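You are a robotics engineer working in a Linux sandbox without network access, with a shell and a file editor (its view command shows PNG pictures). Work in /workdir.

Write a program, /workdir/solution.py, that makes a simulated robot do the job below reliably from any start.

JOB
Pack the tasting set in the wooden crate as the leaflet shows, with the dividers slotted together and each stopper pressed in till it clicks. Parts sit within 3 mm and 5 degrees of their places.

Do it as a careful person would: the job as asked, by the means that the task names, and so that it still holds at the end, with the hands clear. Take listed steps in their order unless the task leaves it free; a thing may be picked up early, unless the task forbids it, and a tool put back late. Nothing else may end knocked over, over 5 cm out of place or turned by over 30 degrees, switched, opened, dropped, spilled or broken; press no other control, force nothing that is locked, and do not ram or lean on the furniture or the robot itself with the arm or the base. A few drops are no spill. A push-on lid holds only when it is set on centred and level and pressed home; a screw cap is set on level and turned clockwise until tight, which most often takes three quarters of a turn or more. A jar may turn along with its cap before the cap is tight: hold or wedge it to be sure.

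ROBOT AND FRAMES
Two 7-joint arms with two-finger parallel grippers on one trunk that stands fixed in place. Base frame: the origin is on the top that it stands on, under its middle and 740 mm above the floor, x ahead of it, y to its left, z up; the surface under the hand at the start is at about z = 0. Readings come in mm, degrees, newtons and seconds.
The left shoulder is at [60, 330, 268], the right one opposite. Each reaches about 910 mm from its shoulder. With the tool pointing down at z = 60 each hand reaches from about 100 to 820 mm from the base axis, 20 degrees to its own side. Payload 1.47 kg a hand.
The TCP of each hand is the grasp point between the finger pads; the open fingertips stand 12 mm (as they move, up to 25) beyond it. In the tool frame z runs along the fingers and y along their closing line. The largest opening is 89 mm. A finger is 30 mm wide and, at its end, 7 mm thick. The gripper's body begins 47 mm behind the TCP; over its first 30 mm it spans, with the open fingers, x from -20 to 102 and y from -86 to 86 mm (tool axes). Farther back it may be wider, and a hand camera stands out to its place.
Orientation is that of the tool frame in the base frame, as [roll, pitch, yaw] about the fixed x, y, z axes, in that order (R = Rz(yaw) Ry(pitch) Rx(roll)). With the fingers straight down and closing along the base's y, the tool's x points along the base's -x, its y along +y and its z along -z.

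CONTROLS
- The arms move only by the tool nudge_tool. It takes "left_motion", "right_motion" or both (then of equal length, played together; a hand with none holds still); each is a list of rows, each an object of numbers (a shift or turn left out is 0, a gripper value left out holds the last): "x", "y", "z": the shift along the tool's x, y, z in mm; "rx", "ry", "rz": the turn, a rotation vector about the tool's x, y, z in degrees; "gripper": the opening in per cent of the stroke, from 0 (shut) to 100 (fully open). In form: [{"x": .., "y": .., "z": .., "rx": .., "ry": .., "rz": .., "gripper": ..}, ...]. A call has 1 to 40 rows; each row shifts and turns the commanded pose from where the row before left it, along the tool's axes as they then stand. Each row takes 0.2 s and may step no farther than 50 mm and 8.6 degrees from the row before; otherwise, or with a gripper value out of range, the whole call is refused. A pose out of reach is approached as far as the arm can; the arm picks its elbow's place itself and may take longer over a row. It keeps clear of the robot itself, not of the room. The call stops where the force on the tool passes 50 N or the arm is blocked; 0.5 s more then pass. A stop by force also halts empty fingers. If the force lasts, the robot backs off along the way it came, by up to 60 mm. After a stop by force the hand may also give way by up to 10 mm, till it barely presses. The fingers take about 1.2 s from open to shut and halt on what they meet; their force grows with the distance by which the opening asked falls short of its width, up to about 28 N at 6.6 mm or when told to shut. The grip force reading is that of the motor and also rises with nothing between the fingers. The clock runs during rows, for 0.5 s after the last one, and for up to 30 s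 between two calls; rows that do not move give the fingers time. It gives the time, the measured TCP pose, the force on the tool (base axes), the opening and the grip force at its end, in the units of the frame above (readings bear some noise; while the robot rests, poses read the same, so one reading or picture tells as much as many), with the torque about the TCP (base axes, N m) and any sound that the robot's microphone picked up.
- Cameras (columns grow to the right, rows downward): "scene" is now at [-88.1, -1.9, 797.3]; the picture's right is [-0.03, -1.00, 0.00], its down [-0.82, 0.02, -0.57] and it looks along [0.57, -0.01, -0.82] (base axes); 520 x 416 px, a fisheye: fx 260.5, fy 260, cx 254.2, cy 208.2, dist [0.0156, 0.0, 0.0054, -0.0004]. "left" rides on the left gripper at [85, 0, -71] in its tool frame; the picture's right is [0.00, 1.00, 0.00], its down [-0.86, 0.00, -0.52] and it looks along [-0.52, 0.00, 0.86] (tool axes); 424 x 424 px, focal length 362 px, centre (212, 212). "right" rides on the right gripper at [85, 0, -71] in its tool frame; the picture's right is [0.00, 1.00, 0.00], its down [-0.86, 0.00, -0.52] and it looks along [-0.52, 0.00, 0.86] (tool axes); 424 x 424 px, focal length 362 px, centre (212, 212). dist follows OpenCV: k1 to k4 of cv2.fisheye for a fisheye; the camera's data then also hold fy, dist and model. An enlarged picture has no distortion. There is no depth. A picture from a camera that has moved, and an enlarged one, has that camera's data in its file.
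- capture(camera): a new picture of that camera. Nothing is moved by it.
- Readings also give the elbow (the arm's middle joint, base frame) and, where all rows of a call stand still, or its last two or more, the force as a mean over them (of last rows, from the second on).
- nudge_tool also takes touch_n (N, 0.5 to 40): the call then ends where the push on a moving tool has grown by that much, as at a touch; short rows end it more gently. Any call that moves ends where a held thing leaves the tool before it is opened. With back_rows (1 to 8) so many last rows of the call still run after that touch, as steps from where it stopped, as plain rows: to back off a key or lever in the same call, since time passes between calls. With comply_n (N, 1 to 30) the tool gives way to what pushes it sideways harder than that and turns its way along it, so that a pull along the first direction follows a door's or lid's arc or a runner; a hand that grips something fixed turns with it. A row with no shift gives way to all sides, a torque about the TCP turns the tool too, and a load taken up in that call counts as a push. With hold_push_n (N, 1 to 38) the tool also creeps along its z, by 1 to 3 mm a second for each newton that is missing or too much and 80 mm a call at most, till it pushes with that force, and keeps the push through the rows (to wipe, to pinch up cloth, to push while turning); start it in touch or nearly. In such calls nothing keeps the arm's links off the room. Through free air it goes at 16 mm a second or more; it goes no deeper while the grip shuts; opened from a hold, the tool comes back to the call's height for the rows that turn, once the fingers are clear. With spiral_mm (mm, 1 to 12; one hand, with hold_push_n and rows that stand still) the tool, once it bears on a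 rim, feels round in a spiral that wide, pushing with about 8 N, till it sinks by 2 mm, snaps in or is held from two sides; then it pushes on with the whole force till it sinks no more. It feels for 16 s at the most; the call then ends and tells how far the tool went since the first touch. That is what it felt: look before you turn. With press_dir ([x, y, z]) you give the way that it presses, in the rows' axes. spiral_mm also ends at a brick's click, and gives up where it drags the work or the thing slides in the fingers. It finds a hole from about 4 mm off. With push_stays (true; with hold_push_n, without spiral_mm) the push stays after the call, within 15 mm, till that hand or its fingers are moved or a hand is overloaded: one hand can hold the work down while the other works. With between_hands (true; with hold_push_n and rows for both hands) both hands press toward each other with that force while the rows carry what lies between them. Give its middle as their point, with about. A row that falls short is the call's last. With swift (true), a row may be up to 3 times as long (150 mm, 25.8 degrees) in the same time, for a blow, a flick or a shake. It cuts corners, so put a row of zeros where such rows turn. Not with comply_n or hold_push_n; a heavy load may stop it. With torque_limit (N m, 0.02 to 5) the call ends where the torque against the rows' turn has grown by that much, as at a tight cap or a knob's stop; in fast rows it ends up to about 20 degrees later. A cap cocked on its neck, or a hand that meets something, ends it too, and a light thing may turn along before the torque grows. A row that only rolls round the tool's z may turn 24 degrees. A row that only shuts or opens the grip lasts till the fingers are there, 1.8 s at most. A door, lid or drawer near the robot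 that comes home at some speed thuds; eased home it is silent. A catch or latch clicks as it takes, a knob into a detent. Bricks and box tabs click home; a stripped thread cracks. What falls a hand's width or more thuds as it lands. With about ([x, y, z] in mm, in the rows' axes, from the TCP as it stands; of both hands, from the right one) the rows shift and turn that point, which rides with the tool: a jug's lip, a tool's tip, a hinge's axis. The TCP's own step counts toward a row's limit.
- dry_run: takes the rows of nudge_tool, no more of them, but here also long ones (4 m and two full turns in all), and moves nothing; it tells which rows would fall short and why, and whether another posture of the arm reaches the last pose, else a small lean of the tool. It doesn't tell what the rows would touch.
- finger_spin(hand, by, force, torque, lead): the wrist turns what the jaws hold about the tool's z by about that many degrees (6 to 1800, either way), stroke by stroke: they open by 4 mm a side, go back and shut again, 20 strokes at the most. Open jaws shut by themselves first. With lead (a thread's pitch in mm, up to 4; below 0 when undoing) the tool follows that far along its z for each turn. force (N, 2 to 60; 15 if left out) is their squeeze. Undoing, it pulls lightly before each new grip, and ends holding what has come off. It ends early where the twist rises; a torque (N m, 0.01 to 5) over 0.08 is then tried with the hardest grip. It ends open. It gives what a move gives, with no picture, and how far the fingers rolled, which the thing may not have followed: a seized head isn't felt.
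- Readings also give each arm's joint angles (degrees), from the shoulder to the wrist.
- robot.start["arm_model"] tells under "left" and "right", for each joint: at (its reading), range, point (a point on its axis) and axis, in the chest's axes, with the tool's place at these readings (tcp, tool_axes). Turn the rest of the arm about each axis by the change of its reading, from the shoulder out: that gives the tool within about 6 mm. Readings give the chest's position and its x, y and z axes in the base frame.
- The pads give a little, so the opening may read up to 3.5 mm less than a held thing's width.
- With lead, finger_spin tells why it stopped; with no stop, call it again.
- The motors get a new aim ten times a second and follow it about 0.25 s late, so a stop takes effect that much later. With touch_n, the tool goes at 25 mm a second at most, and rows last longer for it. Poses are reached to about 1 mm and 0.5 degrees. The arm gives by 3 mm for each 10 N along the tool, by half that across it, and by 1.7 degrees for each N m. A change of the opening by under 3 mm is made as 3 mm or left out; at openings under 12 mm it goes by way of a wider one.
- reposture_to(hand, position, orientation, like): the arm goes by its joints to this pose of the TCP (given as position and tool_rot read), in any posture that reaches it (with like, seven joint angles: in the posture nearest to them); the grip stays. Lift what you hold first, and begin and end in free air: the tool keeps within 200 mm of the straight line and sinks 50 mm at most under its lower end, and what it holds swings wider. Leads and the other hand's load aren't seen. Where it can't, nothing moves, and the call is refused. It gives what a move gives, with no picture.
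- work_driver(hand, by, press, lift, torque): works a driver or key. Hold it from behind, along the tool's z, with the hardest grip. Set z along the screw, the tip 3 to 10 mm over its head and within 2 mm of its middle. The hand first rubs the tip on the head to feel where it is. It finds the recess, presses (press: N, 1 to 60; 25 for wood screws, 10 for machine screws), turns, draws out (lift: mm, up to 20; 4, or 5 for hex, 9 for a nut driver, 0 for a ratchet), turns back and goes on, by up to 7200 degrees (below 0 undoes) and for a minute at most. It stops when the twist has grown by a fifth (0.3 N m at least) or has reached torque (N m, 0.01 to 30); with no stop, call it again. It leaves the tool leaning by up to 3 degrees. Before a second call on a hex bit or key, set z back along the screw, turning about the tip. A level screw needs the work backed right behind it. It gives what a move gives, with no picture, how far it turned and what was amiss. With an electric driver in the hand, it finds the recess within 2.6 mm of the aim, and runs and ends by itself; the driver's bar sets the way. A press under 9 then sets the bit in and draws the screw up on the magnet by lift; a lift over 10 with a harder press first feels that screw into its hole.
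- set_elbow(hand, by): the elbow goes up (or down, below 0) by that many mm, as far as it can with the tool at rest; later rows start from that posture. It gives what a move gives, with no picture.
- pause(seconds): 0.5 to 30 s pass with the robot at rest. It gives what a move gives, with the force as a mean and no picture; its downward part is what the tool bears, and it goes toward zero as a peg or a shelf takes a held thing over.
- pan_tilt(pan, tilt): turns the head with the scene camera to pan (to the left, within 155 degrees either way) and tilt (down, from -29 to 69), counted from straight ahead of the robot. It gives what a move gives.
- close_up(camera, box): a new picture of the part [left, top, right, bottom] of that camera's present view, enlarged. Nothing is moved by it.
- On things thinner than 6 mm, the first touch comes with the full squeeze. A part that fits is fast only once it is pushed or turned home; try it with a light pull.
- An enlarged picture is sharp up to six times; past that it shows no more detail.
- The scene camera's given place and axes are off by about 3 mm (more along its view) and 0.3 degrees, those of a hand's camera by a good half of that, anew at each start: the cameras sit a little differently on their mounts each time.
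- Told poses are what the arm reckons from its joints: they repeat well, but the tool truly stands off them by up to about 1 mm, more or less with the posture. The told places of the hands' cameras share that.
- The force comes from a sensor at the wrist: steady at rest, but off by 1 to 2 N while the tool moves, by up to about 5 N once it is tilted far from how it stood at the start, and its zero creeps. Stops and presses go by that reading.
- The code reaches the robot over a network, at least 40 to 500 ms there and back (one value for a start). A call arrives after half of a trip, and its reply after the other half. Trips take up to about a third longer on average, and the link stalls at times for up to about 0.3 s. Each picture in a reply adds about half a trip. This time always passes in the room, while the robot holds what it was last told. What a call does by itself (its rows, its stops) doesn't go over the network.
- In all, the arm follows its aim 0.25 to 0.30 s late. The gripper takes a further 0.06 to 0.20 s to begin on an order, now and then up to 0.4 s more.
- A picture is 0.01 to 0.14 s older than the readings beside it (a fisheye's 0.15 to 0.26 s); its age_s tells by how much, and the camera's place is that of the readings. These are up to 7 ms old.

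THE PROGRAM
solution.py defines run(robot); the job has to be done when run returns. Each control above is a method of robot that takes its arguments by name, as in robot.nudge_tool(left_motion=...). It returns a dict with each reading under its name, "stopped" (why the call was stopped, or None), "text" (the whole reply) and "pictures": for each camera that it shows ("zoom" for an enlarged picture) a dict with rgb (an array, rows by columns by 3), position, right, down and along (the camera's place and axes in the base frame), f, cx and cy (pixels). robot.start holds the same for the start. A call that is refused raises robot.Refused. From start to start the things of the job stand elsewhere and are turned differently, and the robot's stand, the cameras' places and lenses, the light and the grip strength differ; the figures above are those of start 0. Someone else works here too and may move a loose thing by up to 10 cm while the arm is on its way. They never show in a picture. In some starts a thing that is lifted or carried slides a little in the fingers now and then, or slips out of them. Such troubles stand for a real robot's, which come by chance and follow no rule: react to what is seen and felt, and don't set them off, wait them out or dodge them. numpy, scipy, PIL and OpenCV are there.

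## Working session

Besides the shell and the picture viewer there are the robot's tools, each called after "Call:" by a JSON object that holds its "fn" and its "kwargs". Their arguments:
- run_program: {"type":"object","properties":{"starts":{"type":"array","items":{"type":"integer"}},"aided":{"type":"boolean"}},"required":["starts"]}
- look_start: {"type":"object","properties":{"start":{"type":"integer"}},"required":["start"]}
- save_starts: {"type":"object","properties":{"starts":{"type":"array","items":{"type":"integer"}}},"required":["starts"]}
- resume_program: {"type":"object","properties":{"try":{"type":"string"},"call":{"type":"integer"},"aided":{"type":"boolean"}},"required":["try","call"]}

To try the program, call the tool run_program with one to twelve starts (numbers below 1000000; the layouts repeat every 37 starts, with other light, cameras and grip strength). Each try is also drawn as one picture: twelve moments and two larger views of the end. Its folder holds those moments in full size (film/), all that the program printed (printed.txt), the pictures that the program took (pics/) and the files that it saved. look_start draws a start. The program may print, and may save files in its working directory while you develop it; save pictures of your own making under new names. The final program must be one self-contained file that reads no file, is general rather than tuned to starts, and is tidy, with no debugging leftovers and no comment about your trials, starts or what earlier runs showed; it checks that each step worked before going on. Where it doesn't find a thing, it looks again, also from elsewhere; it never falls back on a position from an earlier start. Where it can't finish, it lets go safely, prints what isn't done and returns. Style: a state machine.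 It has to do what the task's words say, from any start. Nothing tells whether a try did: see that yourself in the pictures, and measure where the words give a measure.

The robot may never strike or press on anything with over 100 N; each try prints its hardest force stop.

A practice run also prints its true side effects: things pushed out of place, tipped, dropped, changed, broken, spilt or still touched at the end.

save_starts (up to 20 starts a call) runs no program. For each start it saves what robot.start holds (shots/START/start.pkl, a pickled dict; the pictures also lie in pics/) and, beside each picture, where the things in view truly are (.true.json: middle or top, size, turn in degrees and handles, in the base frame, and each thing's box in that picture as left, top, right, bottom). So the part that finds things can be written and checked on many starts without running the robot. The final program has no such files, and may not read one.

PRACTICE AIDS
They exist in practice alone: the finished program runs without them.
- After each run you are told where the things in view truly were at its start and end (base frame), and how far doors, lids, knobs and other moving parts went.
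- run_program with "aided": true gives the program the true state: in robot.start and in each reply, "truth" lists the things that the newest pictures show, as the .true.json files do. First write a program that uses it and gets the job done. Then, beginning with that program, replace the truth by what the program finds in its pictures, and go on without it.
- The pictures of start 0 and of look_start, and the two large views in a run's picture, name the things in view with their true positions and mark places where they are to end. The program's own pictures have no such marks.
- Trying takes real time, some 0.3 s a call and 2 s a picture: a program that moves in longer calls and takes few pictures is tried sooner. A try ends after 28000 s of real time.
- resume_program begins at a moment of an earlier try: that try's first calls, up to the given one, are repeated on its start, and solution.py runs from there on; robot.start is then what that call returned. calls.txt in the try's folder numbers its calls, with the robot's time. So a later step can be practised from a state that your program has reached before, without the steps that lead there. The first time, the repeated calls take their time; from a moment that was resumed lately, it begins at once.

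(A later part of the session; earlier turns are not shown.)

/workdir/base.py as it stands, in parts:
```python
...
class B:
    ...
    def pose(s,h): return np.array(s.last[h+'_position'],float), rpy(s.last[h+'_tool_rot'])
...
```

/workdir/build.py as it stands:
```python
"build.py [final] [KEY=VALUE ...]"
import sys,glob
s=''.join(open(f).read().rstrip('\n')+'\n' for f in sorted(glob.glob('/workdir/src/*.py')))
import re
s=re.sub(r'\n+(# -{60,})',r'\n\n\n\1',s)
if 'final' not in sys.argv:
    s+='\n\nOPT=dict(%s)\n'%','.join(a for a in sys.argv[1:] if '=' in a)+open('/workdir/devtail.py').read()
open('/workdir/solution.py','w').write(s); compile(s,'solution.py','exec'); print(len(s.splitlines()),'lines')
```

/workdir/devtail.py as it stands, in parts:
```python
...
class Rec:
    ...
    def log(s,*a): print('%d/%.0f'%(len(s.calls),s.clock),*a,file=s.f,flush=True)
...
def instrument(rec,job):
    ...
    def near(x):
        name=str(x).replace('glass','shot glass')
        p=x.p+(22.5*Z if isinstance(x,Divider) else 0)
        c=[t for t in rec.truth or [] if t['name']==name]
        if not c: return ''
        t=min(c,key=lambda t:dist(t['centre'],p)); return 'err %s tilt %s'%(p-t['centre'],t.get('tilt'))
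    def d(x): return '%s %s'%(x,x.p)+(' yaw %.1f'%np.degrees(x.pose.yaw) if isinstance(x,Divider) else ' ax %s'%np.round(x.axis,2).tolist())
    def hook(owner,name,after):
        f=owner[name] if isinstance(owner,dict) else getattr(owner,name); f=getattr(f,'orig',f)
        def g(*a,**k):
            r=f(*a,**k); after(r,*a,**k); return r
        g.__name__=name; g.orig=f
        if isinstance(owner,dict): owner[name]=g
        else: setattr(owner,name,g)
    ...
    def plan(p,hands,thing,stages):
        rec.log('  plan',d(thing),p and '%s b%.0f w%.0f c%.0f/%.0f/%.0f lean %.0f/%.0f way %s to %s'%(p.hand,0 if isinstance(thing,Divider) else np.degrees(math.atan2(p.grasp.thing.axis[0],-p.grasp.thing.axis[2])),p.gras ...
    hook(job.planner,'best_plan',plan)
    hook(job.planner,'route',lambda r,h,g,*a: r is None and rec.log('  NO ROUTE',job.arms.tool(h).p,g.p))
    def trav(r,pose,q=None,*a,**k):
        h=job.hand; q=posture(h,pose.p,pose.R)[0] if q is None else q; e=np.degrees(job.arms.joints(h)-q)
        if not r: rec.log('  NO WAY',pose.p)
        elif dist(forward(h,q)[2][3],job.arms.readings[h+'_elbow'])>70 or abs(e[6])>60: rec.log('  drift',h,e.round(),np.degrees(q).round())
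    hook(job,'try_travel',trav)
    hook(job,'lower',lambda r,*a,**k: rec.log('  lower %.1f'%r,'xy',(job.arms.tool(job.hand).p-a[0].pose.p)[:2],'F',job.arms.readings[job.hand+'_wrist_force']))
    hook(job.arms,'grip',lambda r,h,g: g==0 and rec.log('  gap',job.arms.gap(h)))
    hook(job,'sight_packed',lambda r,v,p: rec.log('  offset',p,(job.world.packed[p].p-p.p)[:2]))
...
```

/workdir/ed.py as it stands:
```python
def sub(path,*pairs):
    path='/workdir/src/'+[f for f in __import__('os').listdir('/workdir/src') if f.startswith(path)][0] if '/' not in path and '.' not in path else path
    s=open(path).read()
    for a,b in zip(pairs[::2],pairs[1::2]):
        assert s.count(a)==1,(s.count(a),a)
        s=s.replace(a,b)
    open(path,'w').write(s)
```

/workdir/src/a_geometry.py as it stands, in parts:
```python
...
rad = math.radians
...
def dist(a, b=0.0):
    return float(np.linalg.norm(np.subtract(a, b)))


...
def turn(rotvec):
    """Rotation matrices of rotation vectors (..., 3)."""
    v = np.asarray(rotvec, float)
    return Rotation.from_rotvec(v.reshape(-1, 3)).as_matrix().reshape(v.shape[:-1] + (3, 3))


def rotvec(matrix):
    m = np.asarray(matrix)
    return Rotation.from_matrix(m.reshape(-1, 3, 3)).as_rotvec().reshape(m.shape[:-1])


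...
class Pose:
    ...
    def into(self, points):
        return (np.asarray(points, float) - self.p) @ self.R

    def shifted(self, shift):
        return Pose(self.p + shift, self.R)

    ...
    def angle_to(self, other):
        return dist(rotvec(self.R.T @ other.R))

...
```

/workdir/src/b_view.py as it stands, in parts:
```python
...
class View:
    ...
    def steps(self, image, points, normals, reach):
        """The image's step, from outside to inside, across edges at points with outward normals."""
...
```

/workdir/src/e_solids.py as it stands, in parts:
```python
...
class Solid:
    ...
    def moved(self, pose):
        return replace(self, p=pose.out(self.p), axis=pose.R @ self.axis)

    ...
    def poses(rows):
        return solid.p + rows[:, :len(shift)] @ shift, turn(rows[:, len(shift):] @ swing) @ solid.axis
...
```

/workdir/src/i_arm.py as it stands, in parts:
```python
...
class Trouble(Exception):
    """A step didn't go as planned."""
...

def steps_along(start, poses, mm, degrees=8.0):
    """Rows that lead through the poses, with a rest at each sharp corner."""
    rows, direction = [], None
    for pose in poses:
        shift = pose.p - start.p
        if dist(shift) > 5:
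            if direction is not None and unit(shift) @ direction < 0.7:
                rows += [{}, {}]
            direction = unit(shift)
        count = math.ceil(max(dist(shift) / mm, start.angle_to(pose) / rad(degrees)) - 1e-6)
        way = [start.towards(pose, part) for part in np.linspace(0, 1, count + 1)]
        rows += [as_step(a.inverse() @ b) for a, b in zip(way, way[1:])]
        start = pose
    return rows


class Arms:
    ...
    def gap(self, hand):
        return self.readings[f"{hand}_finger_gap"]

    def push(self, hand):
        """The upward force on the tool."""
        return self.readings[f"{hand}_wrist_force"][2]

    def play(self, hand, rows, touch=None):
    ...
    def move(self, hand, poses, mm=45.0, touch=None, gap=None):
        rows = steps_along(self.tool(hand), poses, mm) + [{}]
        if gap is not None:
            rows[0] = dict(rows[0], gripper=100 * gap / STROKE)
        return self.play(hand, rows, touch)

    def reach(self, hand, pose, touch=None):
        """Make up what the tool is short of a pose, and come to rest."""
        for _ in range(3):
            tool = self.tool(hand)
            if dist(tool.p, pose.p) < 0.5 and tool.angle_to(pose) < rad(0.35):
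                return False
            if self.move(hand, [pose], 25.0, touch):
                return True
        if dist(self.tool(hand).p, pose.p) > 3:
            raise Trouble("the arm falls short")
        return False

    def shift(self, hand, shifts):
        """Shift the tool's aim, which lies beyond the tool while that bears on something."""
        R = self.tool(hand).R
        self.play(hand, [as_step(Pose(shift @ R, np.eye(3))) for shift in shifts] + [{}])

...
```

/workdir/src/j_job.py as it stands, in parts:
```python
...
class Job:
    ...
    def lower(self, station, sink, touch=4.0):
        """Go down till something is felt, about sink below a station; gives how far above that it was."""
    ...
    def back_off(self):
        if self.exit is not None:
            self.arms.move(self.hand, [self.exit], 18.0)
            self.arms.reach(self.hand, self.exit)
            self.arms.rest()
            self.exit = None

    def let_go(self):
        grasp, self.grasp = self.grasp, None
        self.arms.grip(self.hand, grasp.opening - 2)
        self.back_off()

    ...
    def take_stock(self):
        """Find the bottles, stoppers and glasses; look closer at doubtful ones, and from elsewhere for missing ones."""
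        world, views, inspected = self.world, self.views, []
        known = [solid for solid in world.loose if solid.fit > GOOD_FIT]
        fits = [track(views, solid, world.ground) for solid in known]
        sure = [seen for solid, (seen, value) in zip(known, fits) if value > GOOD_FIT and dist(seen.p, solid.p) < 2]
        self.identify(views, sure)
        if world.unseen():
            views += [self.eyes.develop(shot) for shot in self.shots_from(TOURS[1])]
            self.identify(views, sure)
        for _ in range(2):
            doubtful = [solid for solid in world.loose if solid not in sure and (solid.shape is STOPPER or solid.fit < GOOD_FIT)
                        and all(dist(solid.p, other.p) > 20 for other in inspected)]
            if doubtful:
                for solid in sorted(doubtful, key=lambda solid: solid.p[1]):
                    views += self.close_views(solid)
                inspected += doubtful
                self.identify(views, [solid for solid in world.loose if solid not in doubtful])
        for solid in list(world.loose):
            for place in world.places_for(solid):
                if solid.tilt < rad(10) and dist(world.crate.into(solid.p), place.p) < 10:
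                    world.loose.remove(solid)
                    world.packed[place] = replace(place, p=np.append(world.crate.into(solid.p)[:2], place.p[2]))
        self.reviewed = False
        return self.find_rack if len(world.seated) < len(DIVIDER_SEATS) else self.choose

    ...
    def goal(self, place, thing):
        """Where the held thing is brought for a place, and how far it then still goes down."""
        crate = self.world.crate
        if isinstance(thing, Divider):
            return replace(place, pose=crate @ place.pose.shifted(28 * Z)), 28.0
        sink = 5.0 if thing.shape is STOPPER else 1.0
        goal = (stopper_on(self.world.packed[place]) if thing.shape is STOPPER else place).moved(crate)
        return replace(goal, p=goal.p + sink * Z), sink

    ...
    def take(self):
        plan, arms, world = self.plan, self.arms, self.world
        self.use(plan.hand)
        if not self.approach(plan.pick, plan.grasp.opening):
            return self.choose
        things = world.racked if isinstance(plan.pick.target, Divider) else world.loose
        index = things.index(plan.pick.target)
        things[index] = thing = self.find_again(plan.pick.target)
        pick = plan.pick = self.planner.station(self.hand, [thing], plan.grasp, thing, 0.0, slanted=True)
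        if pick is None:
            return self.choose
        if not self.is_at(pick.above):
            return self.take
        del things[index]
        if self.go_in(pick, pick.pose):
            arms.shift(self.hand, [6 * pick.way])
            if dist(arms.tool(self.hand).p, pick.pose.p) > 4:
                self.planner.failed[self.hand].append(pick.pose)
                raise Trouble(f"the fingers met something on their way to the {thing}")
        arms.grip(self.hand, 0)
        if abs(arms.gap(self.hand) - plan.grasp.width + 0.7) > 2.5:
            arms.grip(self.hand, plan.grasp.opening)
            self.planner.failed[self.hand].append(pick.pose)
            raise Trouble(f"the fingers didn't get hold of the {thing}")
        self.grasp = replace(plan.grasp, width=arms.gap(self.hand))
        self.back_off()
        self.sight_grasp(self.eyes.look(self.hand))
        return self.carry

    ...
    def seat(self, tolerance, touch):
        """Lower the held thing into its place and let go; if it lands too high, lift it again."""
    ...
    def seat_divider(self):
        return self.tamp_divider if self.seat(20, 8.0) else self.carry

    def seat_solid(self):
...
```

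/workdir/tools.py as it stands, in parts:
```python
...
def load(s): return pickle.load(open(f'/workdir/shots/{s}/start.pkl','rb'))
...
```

```bash
cd /workdir && cat > tmp/q2.py <<'E'
import pickle,glob,sys,numpy as np
first,calls=pickle.load(open(glob.glob('/workdir/runs/%s*'%sys.argv[1])[0]+'/calls.pkl','rb'))
for i,(n,k,r) in enumerate(calls):
    if isinstance(r,dict) and r.get('truth') and int(sys.argv[2])<=i<int(sys.argv[3]) and n in('capture','close_up'):
        print(i,k['camera'],r.get('left_position'),[(t['name'][:5],t['centre'],t.get('turn'),t.get('tilt')) for t in r['truth'] if ('divider' in t['name'] and t['centre'][1]<250 or t['centre'][2]>50 and 'divider' in t['name']) or 'crate' in t['name']])
E
python3 tmp/q2.py 020 265 700 | grep short | cut -c1-330; python3 - <<'E'
import pickle,glob
first,calls=pickle.load(open(glob.glob('/workdir/runs/020*')[0]+'/calls.pkl','rb'))
print([t for t in calls[290][2]['truth'] if 'short' in t['name']]); print(calls[294][2]['text'])
E
```

```text
282 left None [('woode', [315.0, 130.0, 35.0], None, 0), ('long ', [344.0, 131.0, 38.0], None, 0), ('long ', [287.0, 131.0, 38.0], None, 0), ('short', [315.0, 391.0, 103.0], None, 0)]
289 left None [('woode', [315.0, 130.0, 35.0], None, 0), ('long ', [344.0, 131.0, 38.0], None, 0), ('long ', [287.0, 131.0, 38.0], None, 0), ('short', [316.0, 130.0, 137.0], None, 0)]
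290 scene None [('woode', [315.0, 130.0, 35.0], None, 0), ('long ', [344.0, 131.0, 38.0], None, 0), ('long ', [287.0, 131.0, 38.0], None, 0), ('short', [316.0, 131.0, 137.0], None, 0)]
306 left None [('woode', [315.0, 130.0, 35.0], None, 0), ('long ', [344.0, 131.0, 38.0], None, 0), ('long ', [287.0, 131.0, 38.0], None, 0), ('short', [317.0, 130.0, 137.0], None, 1)]
307 scene None [('woode', [315.0, 130.0, 35.0], None, 0), ('long ', [344.0, 131.0, 38.0], None, 0), ('long ', [287.0, 131.0, 38.0], None, 0), ('short', [317.0, 130.0, 137.0], None, 1)]
323 left None [('woode', [315.0, 130.0, 35.0], None, 0), ('long ', [344.0, 131.0, 38.0], None, 0), ('long ', [287.0, 130.0, 38.0], None, 0), ('short', [317.0, 130.0, 136.0], None, 2)]
324 scene None [('woode', [315.0, 130.0, 35.0], None, 0), ('long ', [344.0, 131.0, 38.0], None, 0), ('long ', [287.0, 130.0, 38.0], None, 0), ('short', [317.0, 130.0, 136.0], None, 2)]
452 left None [('woode', [315.0, 130.0, 35.0], None, 0), ('long ', [344.0, 131.0, 38.0], None, 0), ('long ', [287.0, 130.0, 38.0], None, 0), ('short', [315.0, 392.0, 101.0], None, 0)]
460 left None [('woode', [315.0, 130.0, 35.0], None, 0), ('long ', [344.0, 131.0, 38.0], None, 0), ('long ', [287.0, 130.0, 38.0], None, 0), ('short', [317.0, 130.0, 135.0], None, 0)]
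461 scene None [('woode', [315.0, 130.0, 35.0], None, 0), ('long ', [344.0, 131.0, 38.0], None, 0), ('long ', [287.0, 130.0, 38.0], None, 0), ('short', [317.0, 130.0, 135.0], None, 0)]
480 left None [('woode', [316.0, 130.0, 35.0], None, 0), ('long ', [345.0, 131.0, 38.0], None, 0), ('long ', [288.0, 130.0, 38.0], None, 0), ('short', [317.0, 129.0, 136.0], None, 0)]
481 scene None [('woode', [316.0, 130.0, 35.0], None, 0), ('long ', [345.0, 131.0, 38.0], None, 0), ('long ', [288.0, 130.0, 38.0], None, 0), ('short', [317.0, 129.0, 136.0], None, 0)]
500 left None [('woode', [316.0, 130.0, 35.0], None, 0), ('long ', [345.0, 130.0, 38.0], None, 0), ('long ', [288.0, 130.0, 38.0], None, 0), ('short', [318.0, 130.0, 136.0], None, 0)]
501 scene None [('woode', [316.0, 130.0, 35.0], None, 0), ('long ', [345.0, 130.0, 38.0], None, 0), ('long ', [288.0, 130.0, 38.0], None, 0), ('short', [318.0, 130.0, 136.0], None, 0)]
624 left None [('woode', [316.0, 130.0, 35.0], None, 0), ('long ', [345.0, 130.0, 38.0], None, 0), ('long ', [288.0, 130.0, 38.0], None, 0), ('short', [316.0, 392.0, 103.0], None, 1)]
632 left None [('woode', [316.0, 130.0, 35.0], None, 0), ('long ', [345.0, 130.0, 38.0], None, 0), ('long ', [288.0, 130.0, 38.0], None, 0), ('short', [317.0, 131.0, 136.0], None, 0)]
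633 scene None [('woode', [316.0, 130.0, 35.0], None, 0), ('long ', [345.0, 130.0, 38.0], None, 0), ('long ', [288.0, 130.0, 38.0], None, 0), ('short', [317.0, 131.0, 136.0], None, 0)]
652 left None [('woode', [316.0, 130.0, 35.0], None, 0), ('long ', [345.0, 130.0, 38.0], None, 0), ('long ', [288.0, 130.0, 38.0], None, 0), ('short', [318.0, 129.0, 136.0], None, 1)]
653 scene None [('woode', [316.0, 130.0, 35.0], None, 0), ('long ', [345.0, 130.0, 38.0], None, 0), ('long ', [288.0, 130.0, 38.0], None, 0), ('short', [318.0, 129.0, 136.0], None, 1)]
672 left None [('woode', [316.0, 130.0, 35.0], None, 0), ('long ', [345.0, 130.0, 38.0], None, 0), ('long ', [288.0, 130.0, 38.0], None, 0), ('short', [318.0, 130.0, 136.0], None, 1)]
673 scene None [('woode', [316.0, 130.0, 35.0], None, 0), ('long ', [345.0, 130.0, 38.0], None, 0), ('long ', [288.0, 130.0, 38.0], None, 0), ('short', [318.0, 130.0, 136.0], None, 1)]
[{'name': 'short divider', 'centre': [235.0, 390.0, 32.0], 'size': [166.0, 3.0, 45.0], 'yaw': -90.0, 'tilt': 0, 'foot_top_z': [9.0, 54.0]}, {'name': 'short divider', 'centre': [275.0, 390.0, 32.0], 'size': [166.0, 3.0, 45.0], 'yaw': -90.0, 'tilt': 0, 'foot_top_z': [9.0, 54.0]}, {'name': 'short divider', 'centre': [316.0, 131.0, 137.0], 'size': [166.0, 3.0, 45.0], 'yaw': 180.0, 'tilt': 0, 'foot_top_z': [114.0, 159.0]}]
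clock: 426.2
left_position: [314.5, 130.3, 103.6]
left_tool_rot: [-179.9, 0.1, 0.0]
left_wrist_force: [-0.3, -0.3, 0.9]
left_wrist_torque: [0.04, -0.04, 0.0]
left_finger_gap: 2.7
left_finger_force: 25.2
left_joint angles: [32.0, -16.2, 6.5, 156.3, 2.8, 40.0, 36.0]
left_elbow: [29.8, 342.1, 564.0]
right_position: [150.1, -760.4, 349.9]
right_tool_rot: [-179.9, 0.0, 30.1]
right_wrist_force: [0.0, 0.2, 0.2]
right_wrist_torque: [-0.02, -0.02, -0.02]
right_finger_gap: 88.8
right_finger_force: 0.0
right_joint angles: [-74.9, -7.4, -3.0, 104.9, -0.4, 82.6, -107.9]
right_elbow: [61.0, -345.1, 565.0]
left joints allow a turn about the tool's z of: [260.0, -180.0]
chest position: [0.0, -0.1, 267.7]
chest axes: [[1.0, 0.0, 0.0], [0.0, 1.0, 0.0], [0.0, 0.0, 1.0]]
head pan, tilt: [-2.9, 61.9]
stopped in row 7 (left hand): the force on the tool changed by as much as was asked; the commanded pose now lies on the row's line, as far along as the tool got
```

```bash
cd /workdir && cat > tmp/q.py <<'E'
import pickle,glob,sys,numpy as np
from scipy.spatial.transform import Rotation as Ro
np.set_printoptions(precision=2,suppress=True,linewidth=200)
first,calls=pickle.load(open(glob.glob('/workdir/runs/020*')[0]+'/calls.pkl','rb'))
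last=first;n_=0
for i,(n,k,r) in enumerate(calls):
    if isinstance(r,str): continue
    if n=='nudge_tool':
        h='left' if 'left_motion' in k else 'right'
        rows=k[h+'_motion']
        R0=Ro.from_euler('xyz',last[h+'_tool_rot'],degrees=True);R1=Ro.from_euler('xyz',r[h+'_tool_rot'],degrees=True)
        if len(rows)==2 and rows[0].get('x') is not None and np.abs(R0.as_matrix()).max(0).min()<0.95 and n_<32:
            n_+=1
            db=np.subtract(r[h+'_position'],last[h+'_position']);d=R0.inv().apply(db)
            print(i,np.array([rows[0][a] for a in 'x y z rx ry rz'.split()]),'tool',d,np.degrees((R0.inv()*R1).as_rotvec()),'base',db,np.subtract(r[h+'_tool_rot'],last[h+'_tool_rot']))
    if 'left_position' in r: last=r
E
python3 tmp/q.py
```

```text
3 [-0.41  0.11  0.7   0.1  -0.2   0.2 ] tool [-0.67 -0.04  1.3 ] [ 0.3 -0.5  0.6] base [ 0.6  0.3 -1.3] [-359.7    0.5   -0.6]
4 [ 0.26  0.15 -0.6  -0.2   0.3  -0.4 ] tool [-0.4  -0.11 -0.9 ] [-0.3  0.5 -0.6] base [0.4 0.1 0.9] [359.7  -0.5   0.6]
5 [ 0.65  0.27  0.3   0.1  -0.2   0.2 ] tool [1.12 0.65 0.11] [-0.  -0.   0.1] base [-1.3  0.  -0.1] [ 0.   0.  -0.1]
10 [-0.01 -0.58  1.    0.    0.2  -0.  ] tool [ 0.81 -0.8   1.1 ] [-0.2  0.4 -0.1] base [ 0.3  1.1 -1.1] [-0.2 -0.4  0.1]
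11 [-0.82  0.22 -0.1   0.2  -0.2   0.1 ] tool [-1.11  0.51  0.3 ] [ 0.3 -0.4 -0. ] base [-0.7 -1.  -0.3] [-359.7    0.4    0. ]
12 [ 0.29 -0.3  -0.4  -0.1   0.2   0.1 ] tool [0. 0. 0.] [0. 0. 0.] base [0. 0. 0.] [0. 0. 0.]
61 [-0.48  0.99  2.3  -0.1   0.06 -0.  ] tool [0.1  1.29 2.31] [0.02 0.   0.1 ] base [ 0.2 -1.3 -2.3] [ 0.   0.  -0.1]
62 [-0.58 -0.31 -0.01 -0.12  0.06 -0.1 ] tool [0. 0. 0.] [0. 0. 0.] base [0. 0. 0.] [0. 0. 0.]
63 [-0.58 -0.31 -0.01 -0.12  0.06 -0.1 ] tool [-0.95 -0.15  0.45] [-0.2  0.4  0. ] base [-1.  -0.2 -0.3] [359.8  -0.4   0. ]
96 [-0.81 -0.36  0.23 -0.1   0.36 -0.  ] tool [-1.2  -0.78  1.01] [-0.28  0.6   0.1 ] base [ 1.  -1.2 -0.8] [359.7  -0.6  -0.1]
97 [ 0.41  0.42 -0.77  0.18 -0.24 -0.1 ] tool [ 0.12  1.07 -1.13] [ 0.48 -0.2  -0.1 ] base [0.1 1.1 1.1] [-359.5    0.2    0.1]
98 [ 0.29 -0.64  0.36 -0.3  -0.04  0.  ] tool [ 0.67 -1.73  0.11] [-0.58 -0.3   0.1 ] base [-1.2 -1.4 -0.2] [359.4   0.3  -0.1]
118 [-1.42 -0.72  1.7   0.2   0.3   0.2 ] tool [-1.3  -0.54  1.4 ] [0.5 0.3 0.1] base [-1.4 -0.2 -1.4] [-359.5   -0.3   -0.1]
354 [-1.59  1.15  1.51  0.1   0.3   0.1 ] tool [-2.52  0.96  1.61] [0.1 0.8 0. ] base [ 1.7  2.1 -1.6] [-359.9   -0.8    0. ]
355 [ 0.93  0.19 -0.09 -0.   -0.5   0.1 ] tool [0.96 0.33 0.11] [-0.2 -0.8 -0. ] base [-1.  -0.2 -0.1] [359.8   0.8   0. ]
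356 [-0.04 -0.14 -0.2   0.2   0.3   0.1 ] tool [ 0.1  -0.17 -0.5 ] [0.5 0.3 0.5] base [ 0.  -0.2  0.5] [-359.5   -0.3   -0.5]
407 [-0.37 -0.56 -0.4   0.    0.1   0.1 ] tool [-1.13 -0.65 -0.3 ] [0.  0.  0.1] base [-1.3  0.   0.3] [ 0.   0.  -0.1]
408 [ 0.76  0.09 -0.1  -0.    0.1  -0.  ] tool [0.87 0.5  0.4 ] [0. 0. 0.] base [ 1.   0.  -0.4] [0. 0. 0.]
409 [-0.11 -0.41 -0.5  -0.    0.1  -0.  ] tool [-0.11 -0.41 -1.2 ] [ 0.2  0.7 -0. ] base [-0.3  0.3  1.2] [ 0.2 -0.7  0. ]
532 [-1.99  1.03  1.1   0.3  -0.1   0.2 ] tool [-2.22  1.02  1.3 ] [ 0.7 -0.1  0.1] base [ 1.4  2.  -1.3] [-359.3    0.1   -0.1]
533 [ 0.22  0.01 -0.2  -0.4   0.    0.1 ] tool [ 0.05 -0.09 -0.2 ] [-0.5 -0.3  0. ] base [ 0.  -0.1  0.2] [359.5   0.3   0. ]
580 [-0.58 -0.58 -3.2  -0.1  -0.2   0.1 ] tool [-1.   -0.25 -3.9 ] [-0.1 -0.   0. ] base [-1.  -0.3  3.9] [-0.1  0.   0. ]
581 [ 0.42 -0.33  0.7  -0.   -0.2   0.1 ] tool [ 0.51 -1.09  1.  ] [0. 0. 0.] base [-0.1  1.2 -1. ] [0. 0. 0.]
582 [-0.09  0.76 -0.3  -0.   -0.2   0.1 ] tool [-0.46  1.   -1.  ] [-0.1 -0.7  0.5] base [ 0.1 -1.1  1. ] [359.9   0.7  -0.5]
698 [ 2.1  -0.64  0.81  0.1  -0.2  -0.1 ] tool [ 1.81 -0.34  1.11] [ 0.2 -0.4 -0. ] base [-1.4 -1.2 -1.1] [-359.8    0.4    0. ]
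699 [ 0.29 -0.3  -0.3  -0.1   0.2  -0.1 ] tool [-0.14  0.04  0.1 ] [-0.3  0.4  0.1] base [ 0.1  0.1 -0.1] [359.7  -0.4  -0.1]
700 [ 0.42 -0.33 -0.4   0.2  -0.2  -0.2 ] tool [ 0.54 -0.73 -0.8 ] [ 0.3 -0.4 -0.6] base [-0.1 -0.9  0.8] [-359.7    0.4    0.6]
```

```bash
cd /workdir
python3 - <<'E'
from ed import sub
sub('i','''def steps_along(''','''def snapped(start, pose):
    """The arm goes by whole steps of 1 mm and half a degree: the nearest to a pose that they lead to."""
    def whole(change, step):
        return np.where(np.abs(change) > 0.65 * step, np.round(change / step) * step, 0.0)
    return Pose(start.p + whole(pose.p - start.p, 1.0), turn(whole(rotvec(pose.R @ start.R.T), rad(0.5))) @ start.R)


def steps_along(''',
'''        rows = steps_along(self.tool(hand), poses, mm) + [{}]
''','''        start = self.tool(hand)
        rows = steps_along(start, [*poses[:-1], snapped(start, poses[-1])], mm) + [{}]
''',
'''        for _ in range(3):
            tool = self.tool(hand)
            if dist(tool.p, pose.p) < 0.5 and tool.angle_to(pose) < rad(0.35):
                return False
''','''        for _ in range(2):
            tool = self.tool(hand)
            if not steps_along(tool, [snapped(tool, pose)], 25.0):
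                return False
''',
'''    def push(self, hand):
        """The upward force on the tool."""
        return self.readings[f"{hand}_wrist_force"][2]
''','''    def wrench(self, hand):
        """The force on the tool, and the torque in N mm."""
        return np.array([self.readings[f"{hand}_wrist_force"], 1000 * np.array(self.readings[f"{hand}_wrist_torque"])])

    def push(self, hand):
        """The upward force on the tool."""
        return self.wrench(hand)[0, 2]
''')
sub('j','''place.pose.shifted(28 * Z)), 28.0''','''place.pose.shifted(48 * Z)), 48.0''',
'''        self.grasp = replace(plan.grasp, width=arms.gap(self.hand))
''','''        aside = (arms.tool(self.hand).into(thing.p) - plan.grasp.thing.p) * [1, 0, 1]
        self.grasp = replace(plan.grasp, thing=plan.grasp.thing.moved(Pose(aside, np.eye(3))), width=arms.gap(self.hand))
''',
'''        return self.tamp_divider if self.seat(20, 8.0) else self.carry
''','''        """Lower the divider into its slots. Where it catches, feel which way it is off, and aim anew."""
        hand, arms, put = self.hand, self.arms, self.plan.put
        along, across, _ = put.target.pose.R.T
        unloaded, aim = arms.wrench(hand), np.zeros(3)
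        for blind in (1, -2, 3, -4):
            if self.lower(replace(put, pose=put.pose.shifted(aim)), self.goal(self.place, self.grasp.thing)[1], 5.0) < 33:
                self.let_go()
                return self.tamp_divider
            arms.shift(hand, [-4 * Z])
            force, torque = arms.wrench(hand) - unloaded
            arms.shift(hand, [10 * Z])
            end = np.cross(Z, torque) @ along / max(force[2], 1.0)
            felt = np.sign(force @ across) * (abs(force @ across) > 0.9) * across - np.sign(end) * (abs(end) > 40) * along
            aim += 1.5 * (felt if felt.any() else blind * across)
        self.back_off()
        self.tries["seat", self.place] += 1
        if self.tries["seat", self.place] % 3 == 0:
            raise Trouble(f"the {self.grasp.thing} doesn't go in")
        return self.carry
''')
sub('/workdir/devtail.py','''    hook(job.arms,'grip',''','''    hook(job.arms,'shift',lambda r,h,s: caller() in ('seat_divider','press_stopper') and rec.log('  shift',s[0],job.arms.tool(h).p,'F',job.arms.wrench(h)[0],'T',job.arms.wrench(h)[1]))
    def inhand(r,v):
        if job.grasp: x=job.grasp.thing.moved(job.arms.tool(job.hand)); rec.log('  held',d(x),near(x))
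    hook(job,'sight_grasp',inhand)
    hook(job.arms,'grip',''')
E
python3 build.py most=3
```

```text
2243 lines
```

Call:
{"fn": "run_program", "kwargs": {"starts": [0,1], "aided": true}}

```text
start 0: the program ran to its end; ended at 1248 s after 882 calls; force stops 0; side effects: none; picture: runs/021_start0/film.png
truly, at the start (base frame, mm): wooden crate middle [315.0, 130.0, 35.0], turned -90.0 degrees; long divider middle [355.0, 398.0, 32.0], turned -90.0 degrees; long divider middle [395.0, 398.0, 32.0], turned -90.0 degrees; short divider middle [235.0, 390.0, 32.0], turned -90.0 degrees; short divider middle [275.0, 390.0, 32.0], turned -90.0 degrees; short divider middle [315.0, 390.0, 32.0], turned -90.0 degrees; blue bottle middle [309.0, -264.0, 57.0], turned 121.0 degrees; blue shot glass middle [180.0, -100.0, 39.0], turned -58.0 degrees; blue shot glass middle [272.0, -108.0, 39.0], turned -18.0 degrees; blue shot glass middle [363.0, -172.0, 39.0], turned -92.0 degrees; green bottle middle [383.0, -264.0, 57.0], turned -152.0 degrees; green shot glass middle [77.0, -59.0, 30.0], turned 83.0 degrees; green shot glass middle [314.0, -35.0, 39.0], turned 107.0 degrees; green shot glass middle [394.0, -106.0, 39.0], turned 90.0 degrees; orange bottle middle [232.0, -249.0, 57.0], turned -92.0 degrees; orange shot glass middle [394.0, -42.0, 39.0], turned 90.0 degrees
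truly, at the end (base frame, mm): wooden crate middle [315.0, 130.0, 35.0], turned -90.0 degrees; long divider middle [344.0, 131.0, 38.0], turned -90.0 degrees; long divider middle [287.0, 129.0, 38.0], turned -90.0 degrees; short divider middle [316.0, 187.0, 38.0], turned -180.0 degrees; short divider middle [316.0, 73.0, 38.0], turned -180.0 degrees; short divider middle [316.0, 129.0, 38.0], turned -179.0 degrees; blue bottle middle [370.0, 215.0, 63.0], turned 112.0 degrees; blue shot glass middle [180.0, -100.0, 39.0], turned -58.0 degrees; blue shot glass middle [272.0, -108.0, 39.0], turned -18.0 degrees; blue shot glass middle [363.0, -172.0, 39.0], turned -92.0 degrees; green bottle middle [311.0, 217.0, 63.0], turned -158.0 degrees; green shot glass middle [77.0, -59.0, 30.0], turned 83.0 degrees; green shot glass middle [314.0, -35.0, 39.0], turned 107.0 degrees; green shot glass middle [394.0, -106.0, 39.0], turned 90.0 degrees; orange bottle middle [262.0, 220.0, 63.0], turned -80.0 degrees; orange shot glass middle [394.0, -42.0, 39.0], turned 90.0 degrees
Trouble in state take: stopped in row 5 (right hand): the held thing left the tool; the commanded pose is now the measured one
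Trouble in state seat_solid: the green bottle doesn't go in
Trouble in state seat_solid: the green bottle doesn't go in
Trouble in state press_stopper: the stopper isn't on its bottle
Not done: orange glass not packed, orange glass not packed, orange glass not packed, green glass not packed, green glass not packed, green glass not packed, blue glass not packed, blue glass not packed, blue glass not packed, orange bottle not centred, blue bottle not centred, green bottle not centred, stopper of the orange bottle not clicked in, stopper of the green bottle not clicked in
calls 882 clock 1248.3 cpu 45

start 1: the program ran to its end; ended at 1333 s after 795 calls; force stops 0; side effects: none; picture: runs/021_start1/film.png
truly, at the start (base frame, mm): wooden crate middle [365.0, 30.0, 35.0], turned -90.0 degrees; long divider middle [405.0, 298.0, 32.0], turned -90.0 degrees; long divider middle [445.0, 298.0, 32.0], turned -90.0 degrees; short divider middle [285.0, 290.0, 32.0], turned -90.0 degrees; short divider middle [325.0, 290.0, 32.0], turned -90.0 degrees; short divider middle [365.0, 290.0, 32.0], turned -90.0 degrees; blue bottle middle [383.0, -352.0, 57.0], turned 43.0 degrees; blue shot glass middle [149.0, -160.0, 30.0], turned -1.0 degrees; blue shot glass middle [559.0, -239.0, 20.0], turned -92.0 degrees; blue shot glass middle [444.0, -270.0, 39.0], turned 90.0 degrees; green bottle middle [472.0, -354.0, 57.0], turned -92.0 degrees; green shot glass middle [207.0, -241.0, 39.0], turned -169.0 degrees; green shot glass middle [357.0, -142.0, 39.0], turned 90.0 degrees; green shot glass middle [444.0, -206.0, 39.0], turned 90.0 degrees; orange bottle middle [274.0, -311.0, 57.0], turned -42.0 degrees; orange shot glass middle [444.0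, -142.0, 39.0], turned 90.0 degrees
truly, at the end (base frame, mm): wooden crate middle [368.0, 31.0, 35.0], turned -91.0 degrees; long divider middle [397.0, 32.0, 38.0], turned -91.0 degrees; long divider middle [341.0, 32.0, 38.0], turned -91.0 degrees; short divider middle [370.0, 89.0, 38.0], turned 179.0 degrees; short divider middle [369.0, -26.0, 38.0], turned 179.0 degrees; short divider middle [369.0, 31.0, 38.0], turned 179.0 degrees; blue bottle middle [432.0, 119.0, 63.0], turned 50.0 degrees; blue shot glass middle [149.0, -160.0, 30.0], turned -1.0 degrees; blue shot glass middle [559.0, -239.0, 20.0], turned -92.0 degrees; blue shot glass middle [444.0, -270.0, 39.0], turned 90.0 degrees; green bottle middle [375.0, 120.0, 63.0], turned -83.0 degrees; green shot glass middle [207.0, -241.0, 39.0], turned -169.0 degrees; green shot glass middle [357.0, -142.0, 39.0], turned 90.0 degrees; green shot glass middle [444.0, -206.0, 39.0], turned 90.0 degrees; orange bottle middle [317.0, 118.0, 63.0], turned -46.0 degrees; orange shot glass middle [444.0, -142.0, 39.0], turned 90.0 degrees
Trouble in state seat_solid: the orange bottle doesn't go in
Trouble in state take: stopped in row 5 (right hand): the held thing left the tool; the commanded pose is now the measured one
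Traceback (most recent call last):
  File "solution.py", line 2239, in run
    try: job.run()
         ~~~~~~~^^
  File "solution.py", line 1580, in run
    state = state()
  File "solution.py", line 2208, in g
    try: return f()
                ~^^
  File "solution.py", line 2097, in press_stopper
    arms.shift(self.hand, [-shift for shift in reversed(shifts)])
    ~~~~~~~~~~^^^^^^^^^^^^^^^^^^^^^^^^^^^^^^^^^^^^^^^^^^^^^^^^^^^
  File "solution.py", line 2198, in g
    r=f(*a,**k); after(r,*a,**k); return r
                 ~~~~~^^^^^^^^^^
  File "solution.py", line 2231, in <lambda>
    hook(job.arms,'shift',lambda r,h,s: caller() in ('seat_divider','press_stopper') and rec.log('  shift',s[0],job.arms.tool(h).p,'F',job.arms.wrench(h)[0],'T',job.arms.wrench(h)[1]))
                                                                                                           ~^^^
IndexError: list index out of range
calls 795 clock 1332.5 cpu 41
```

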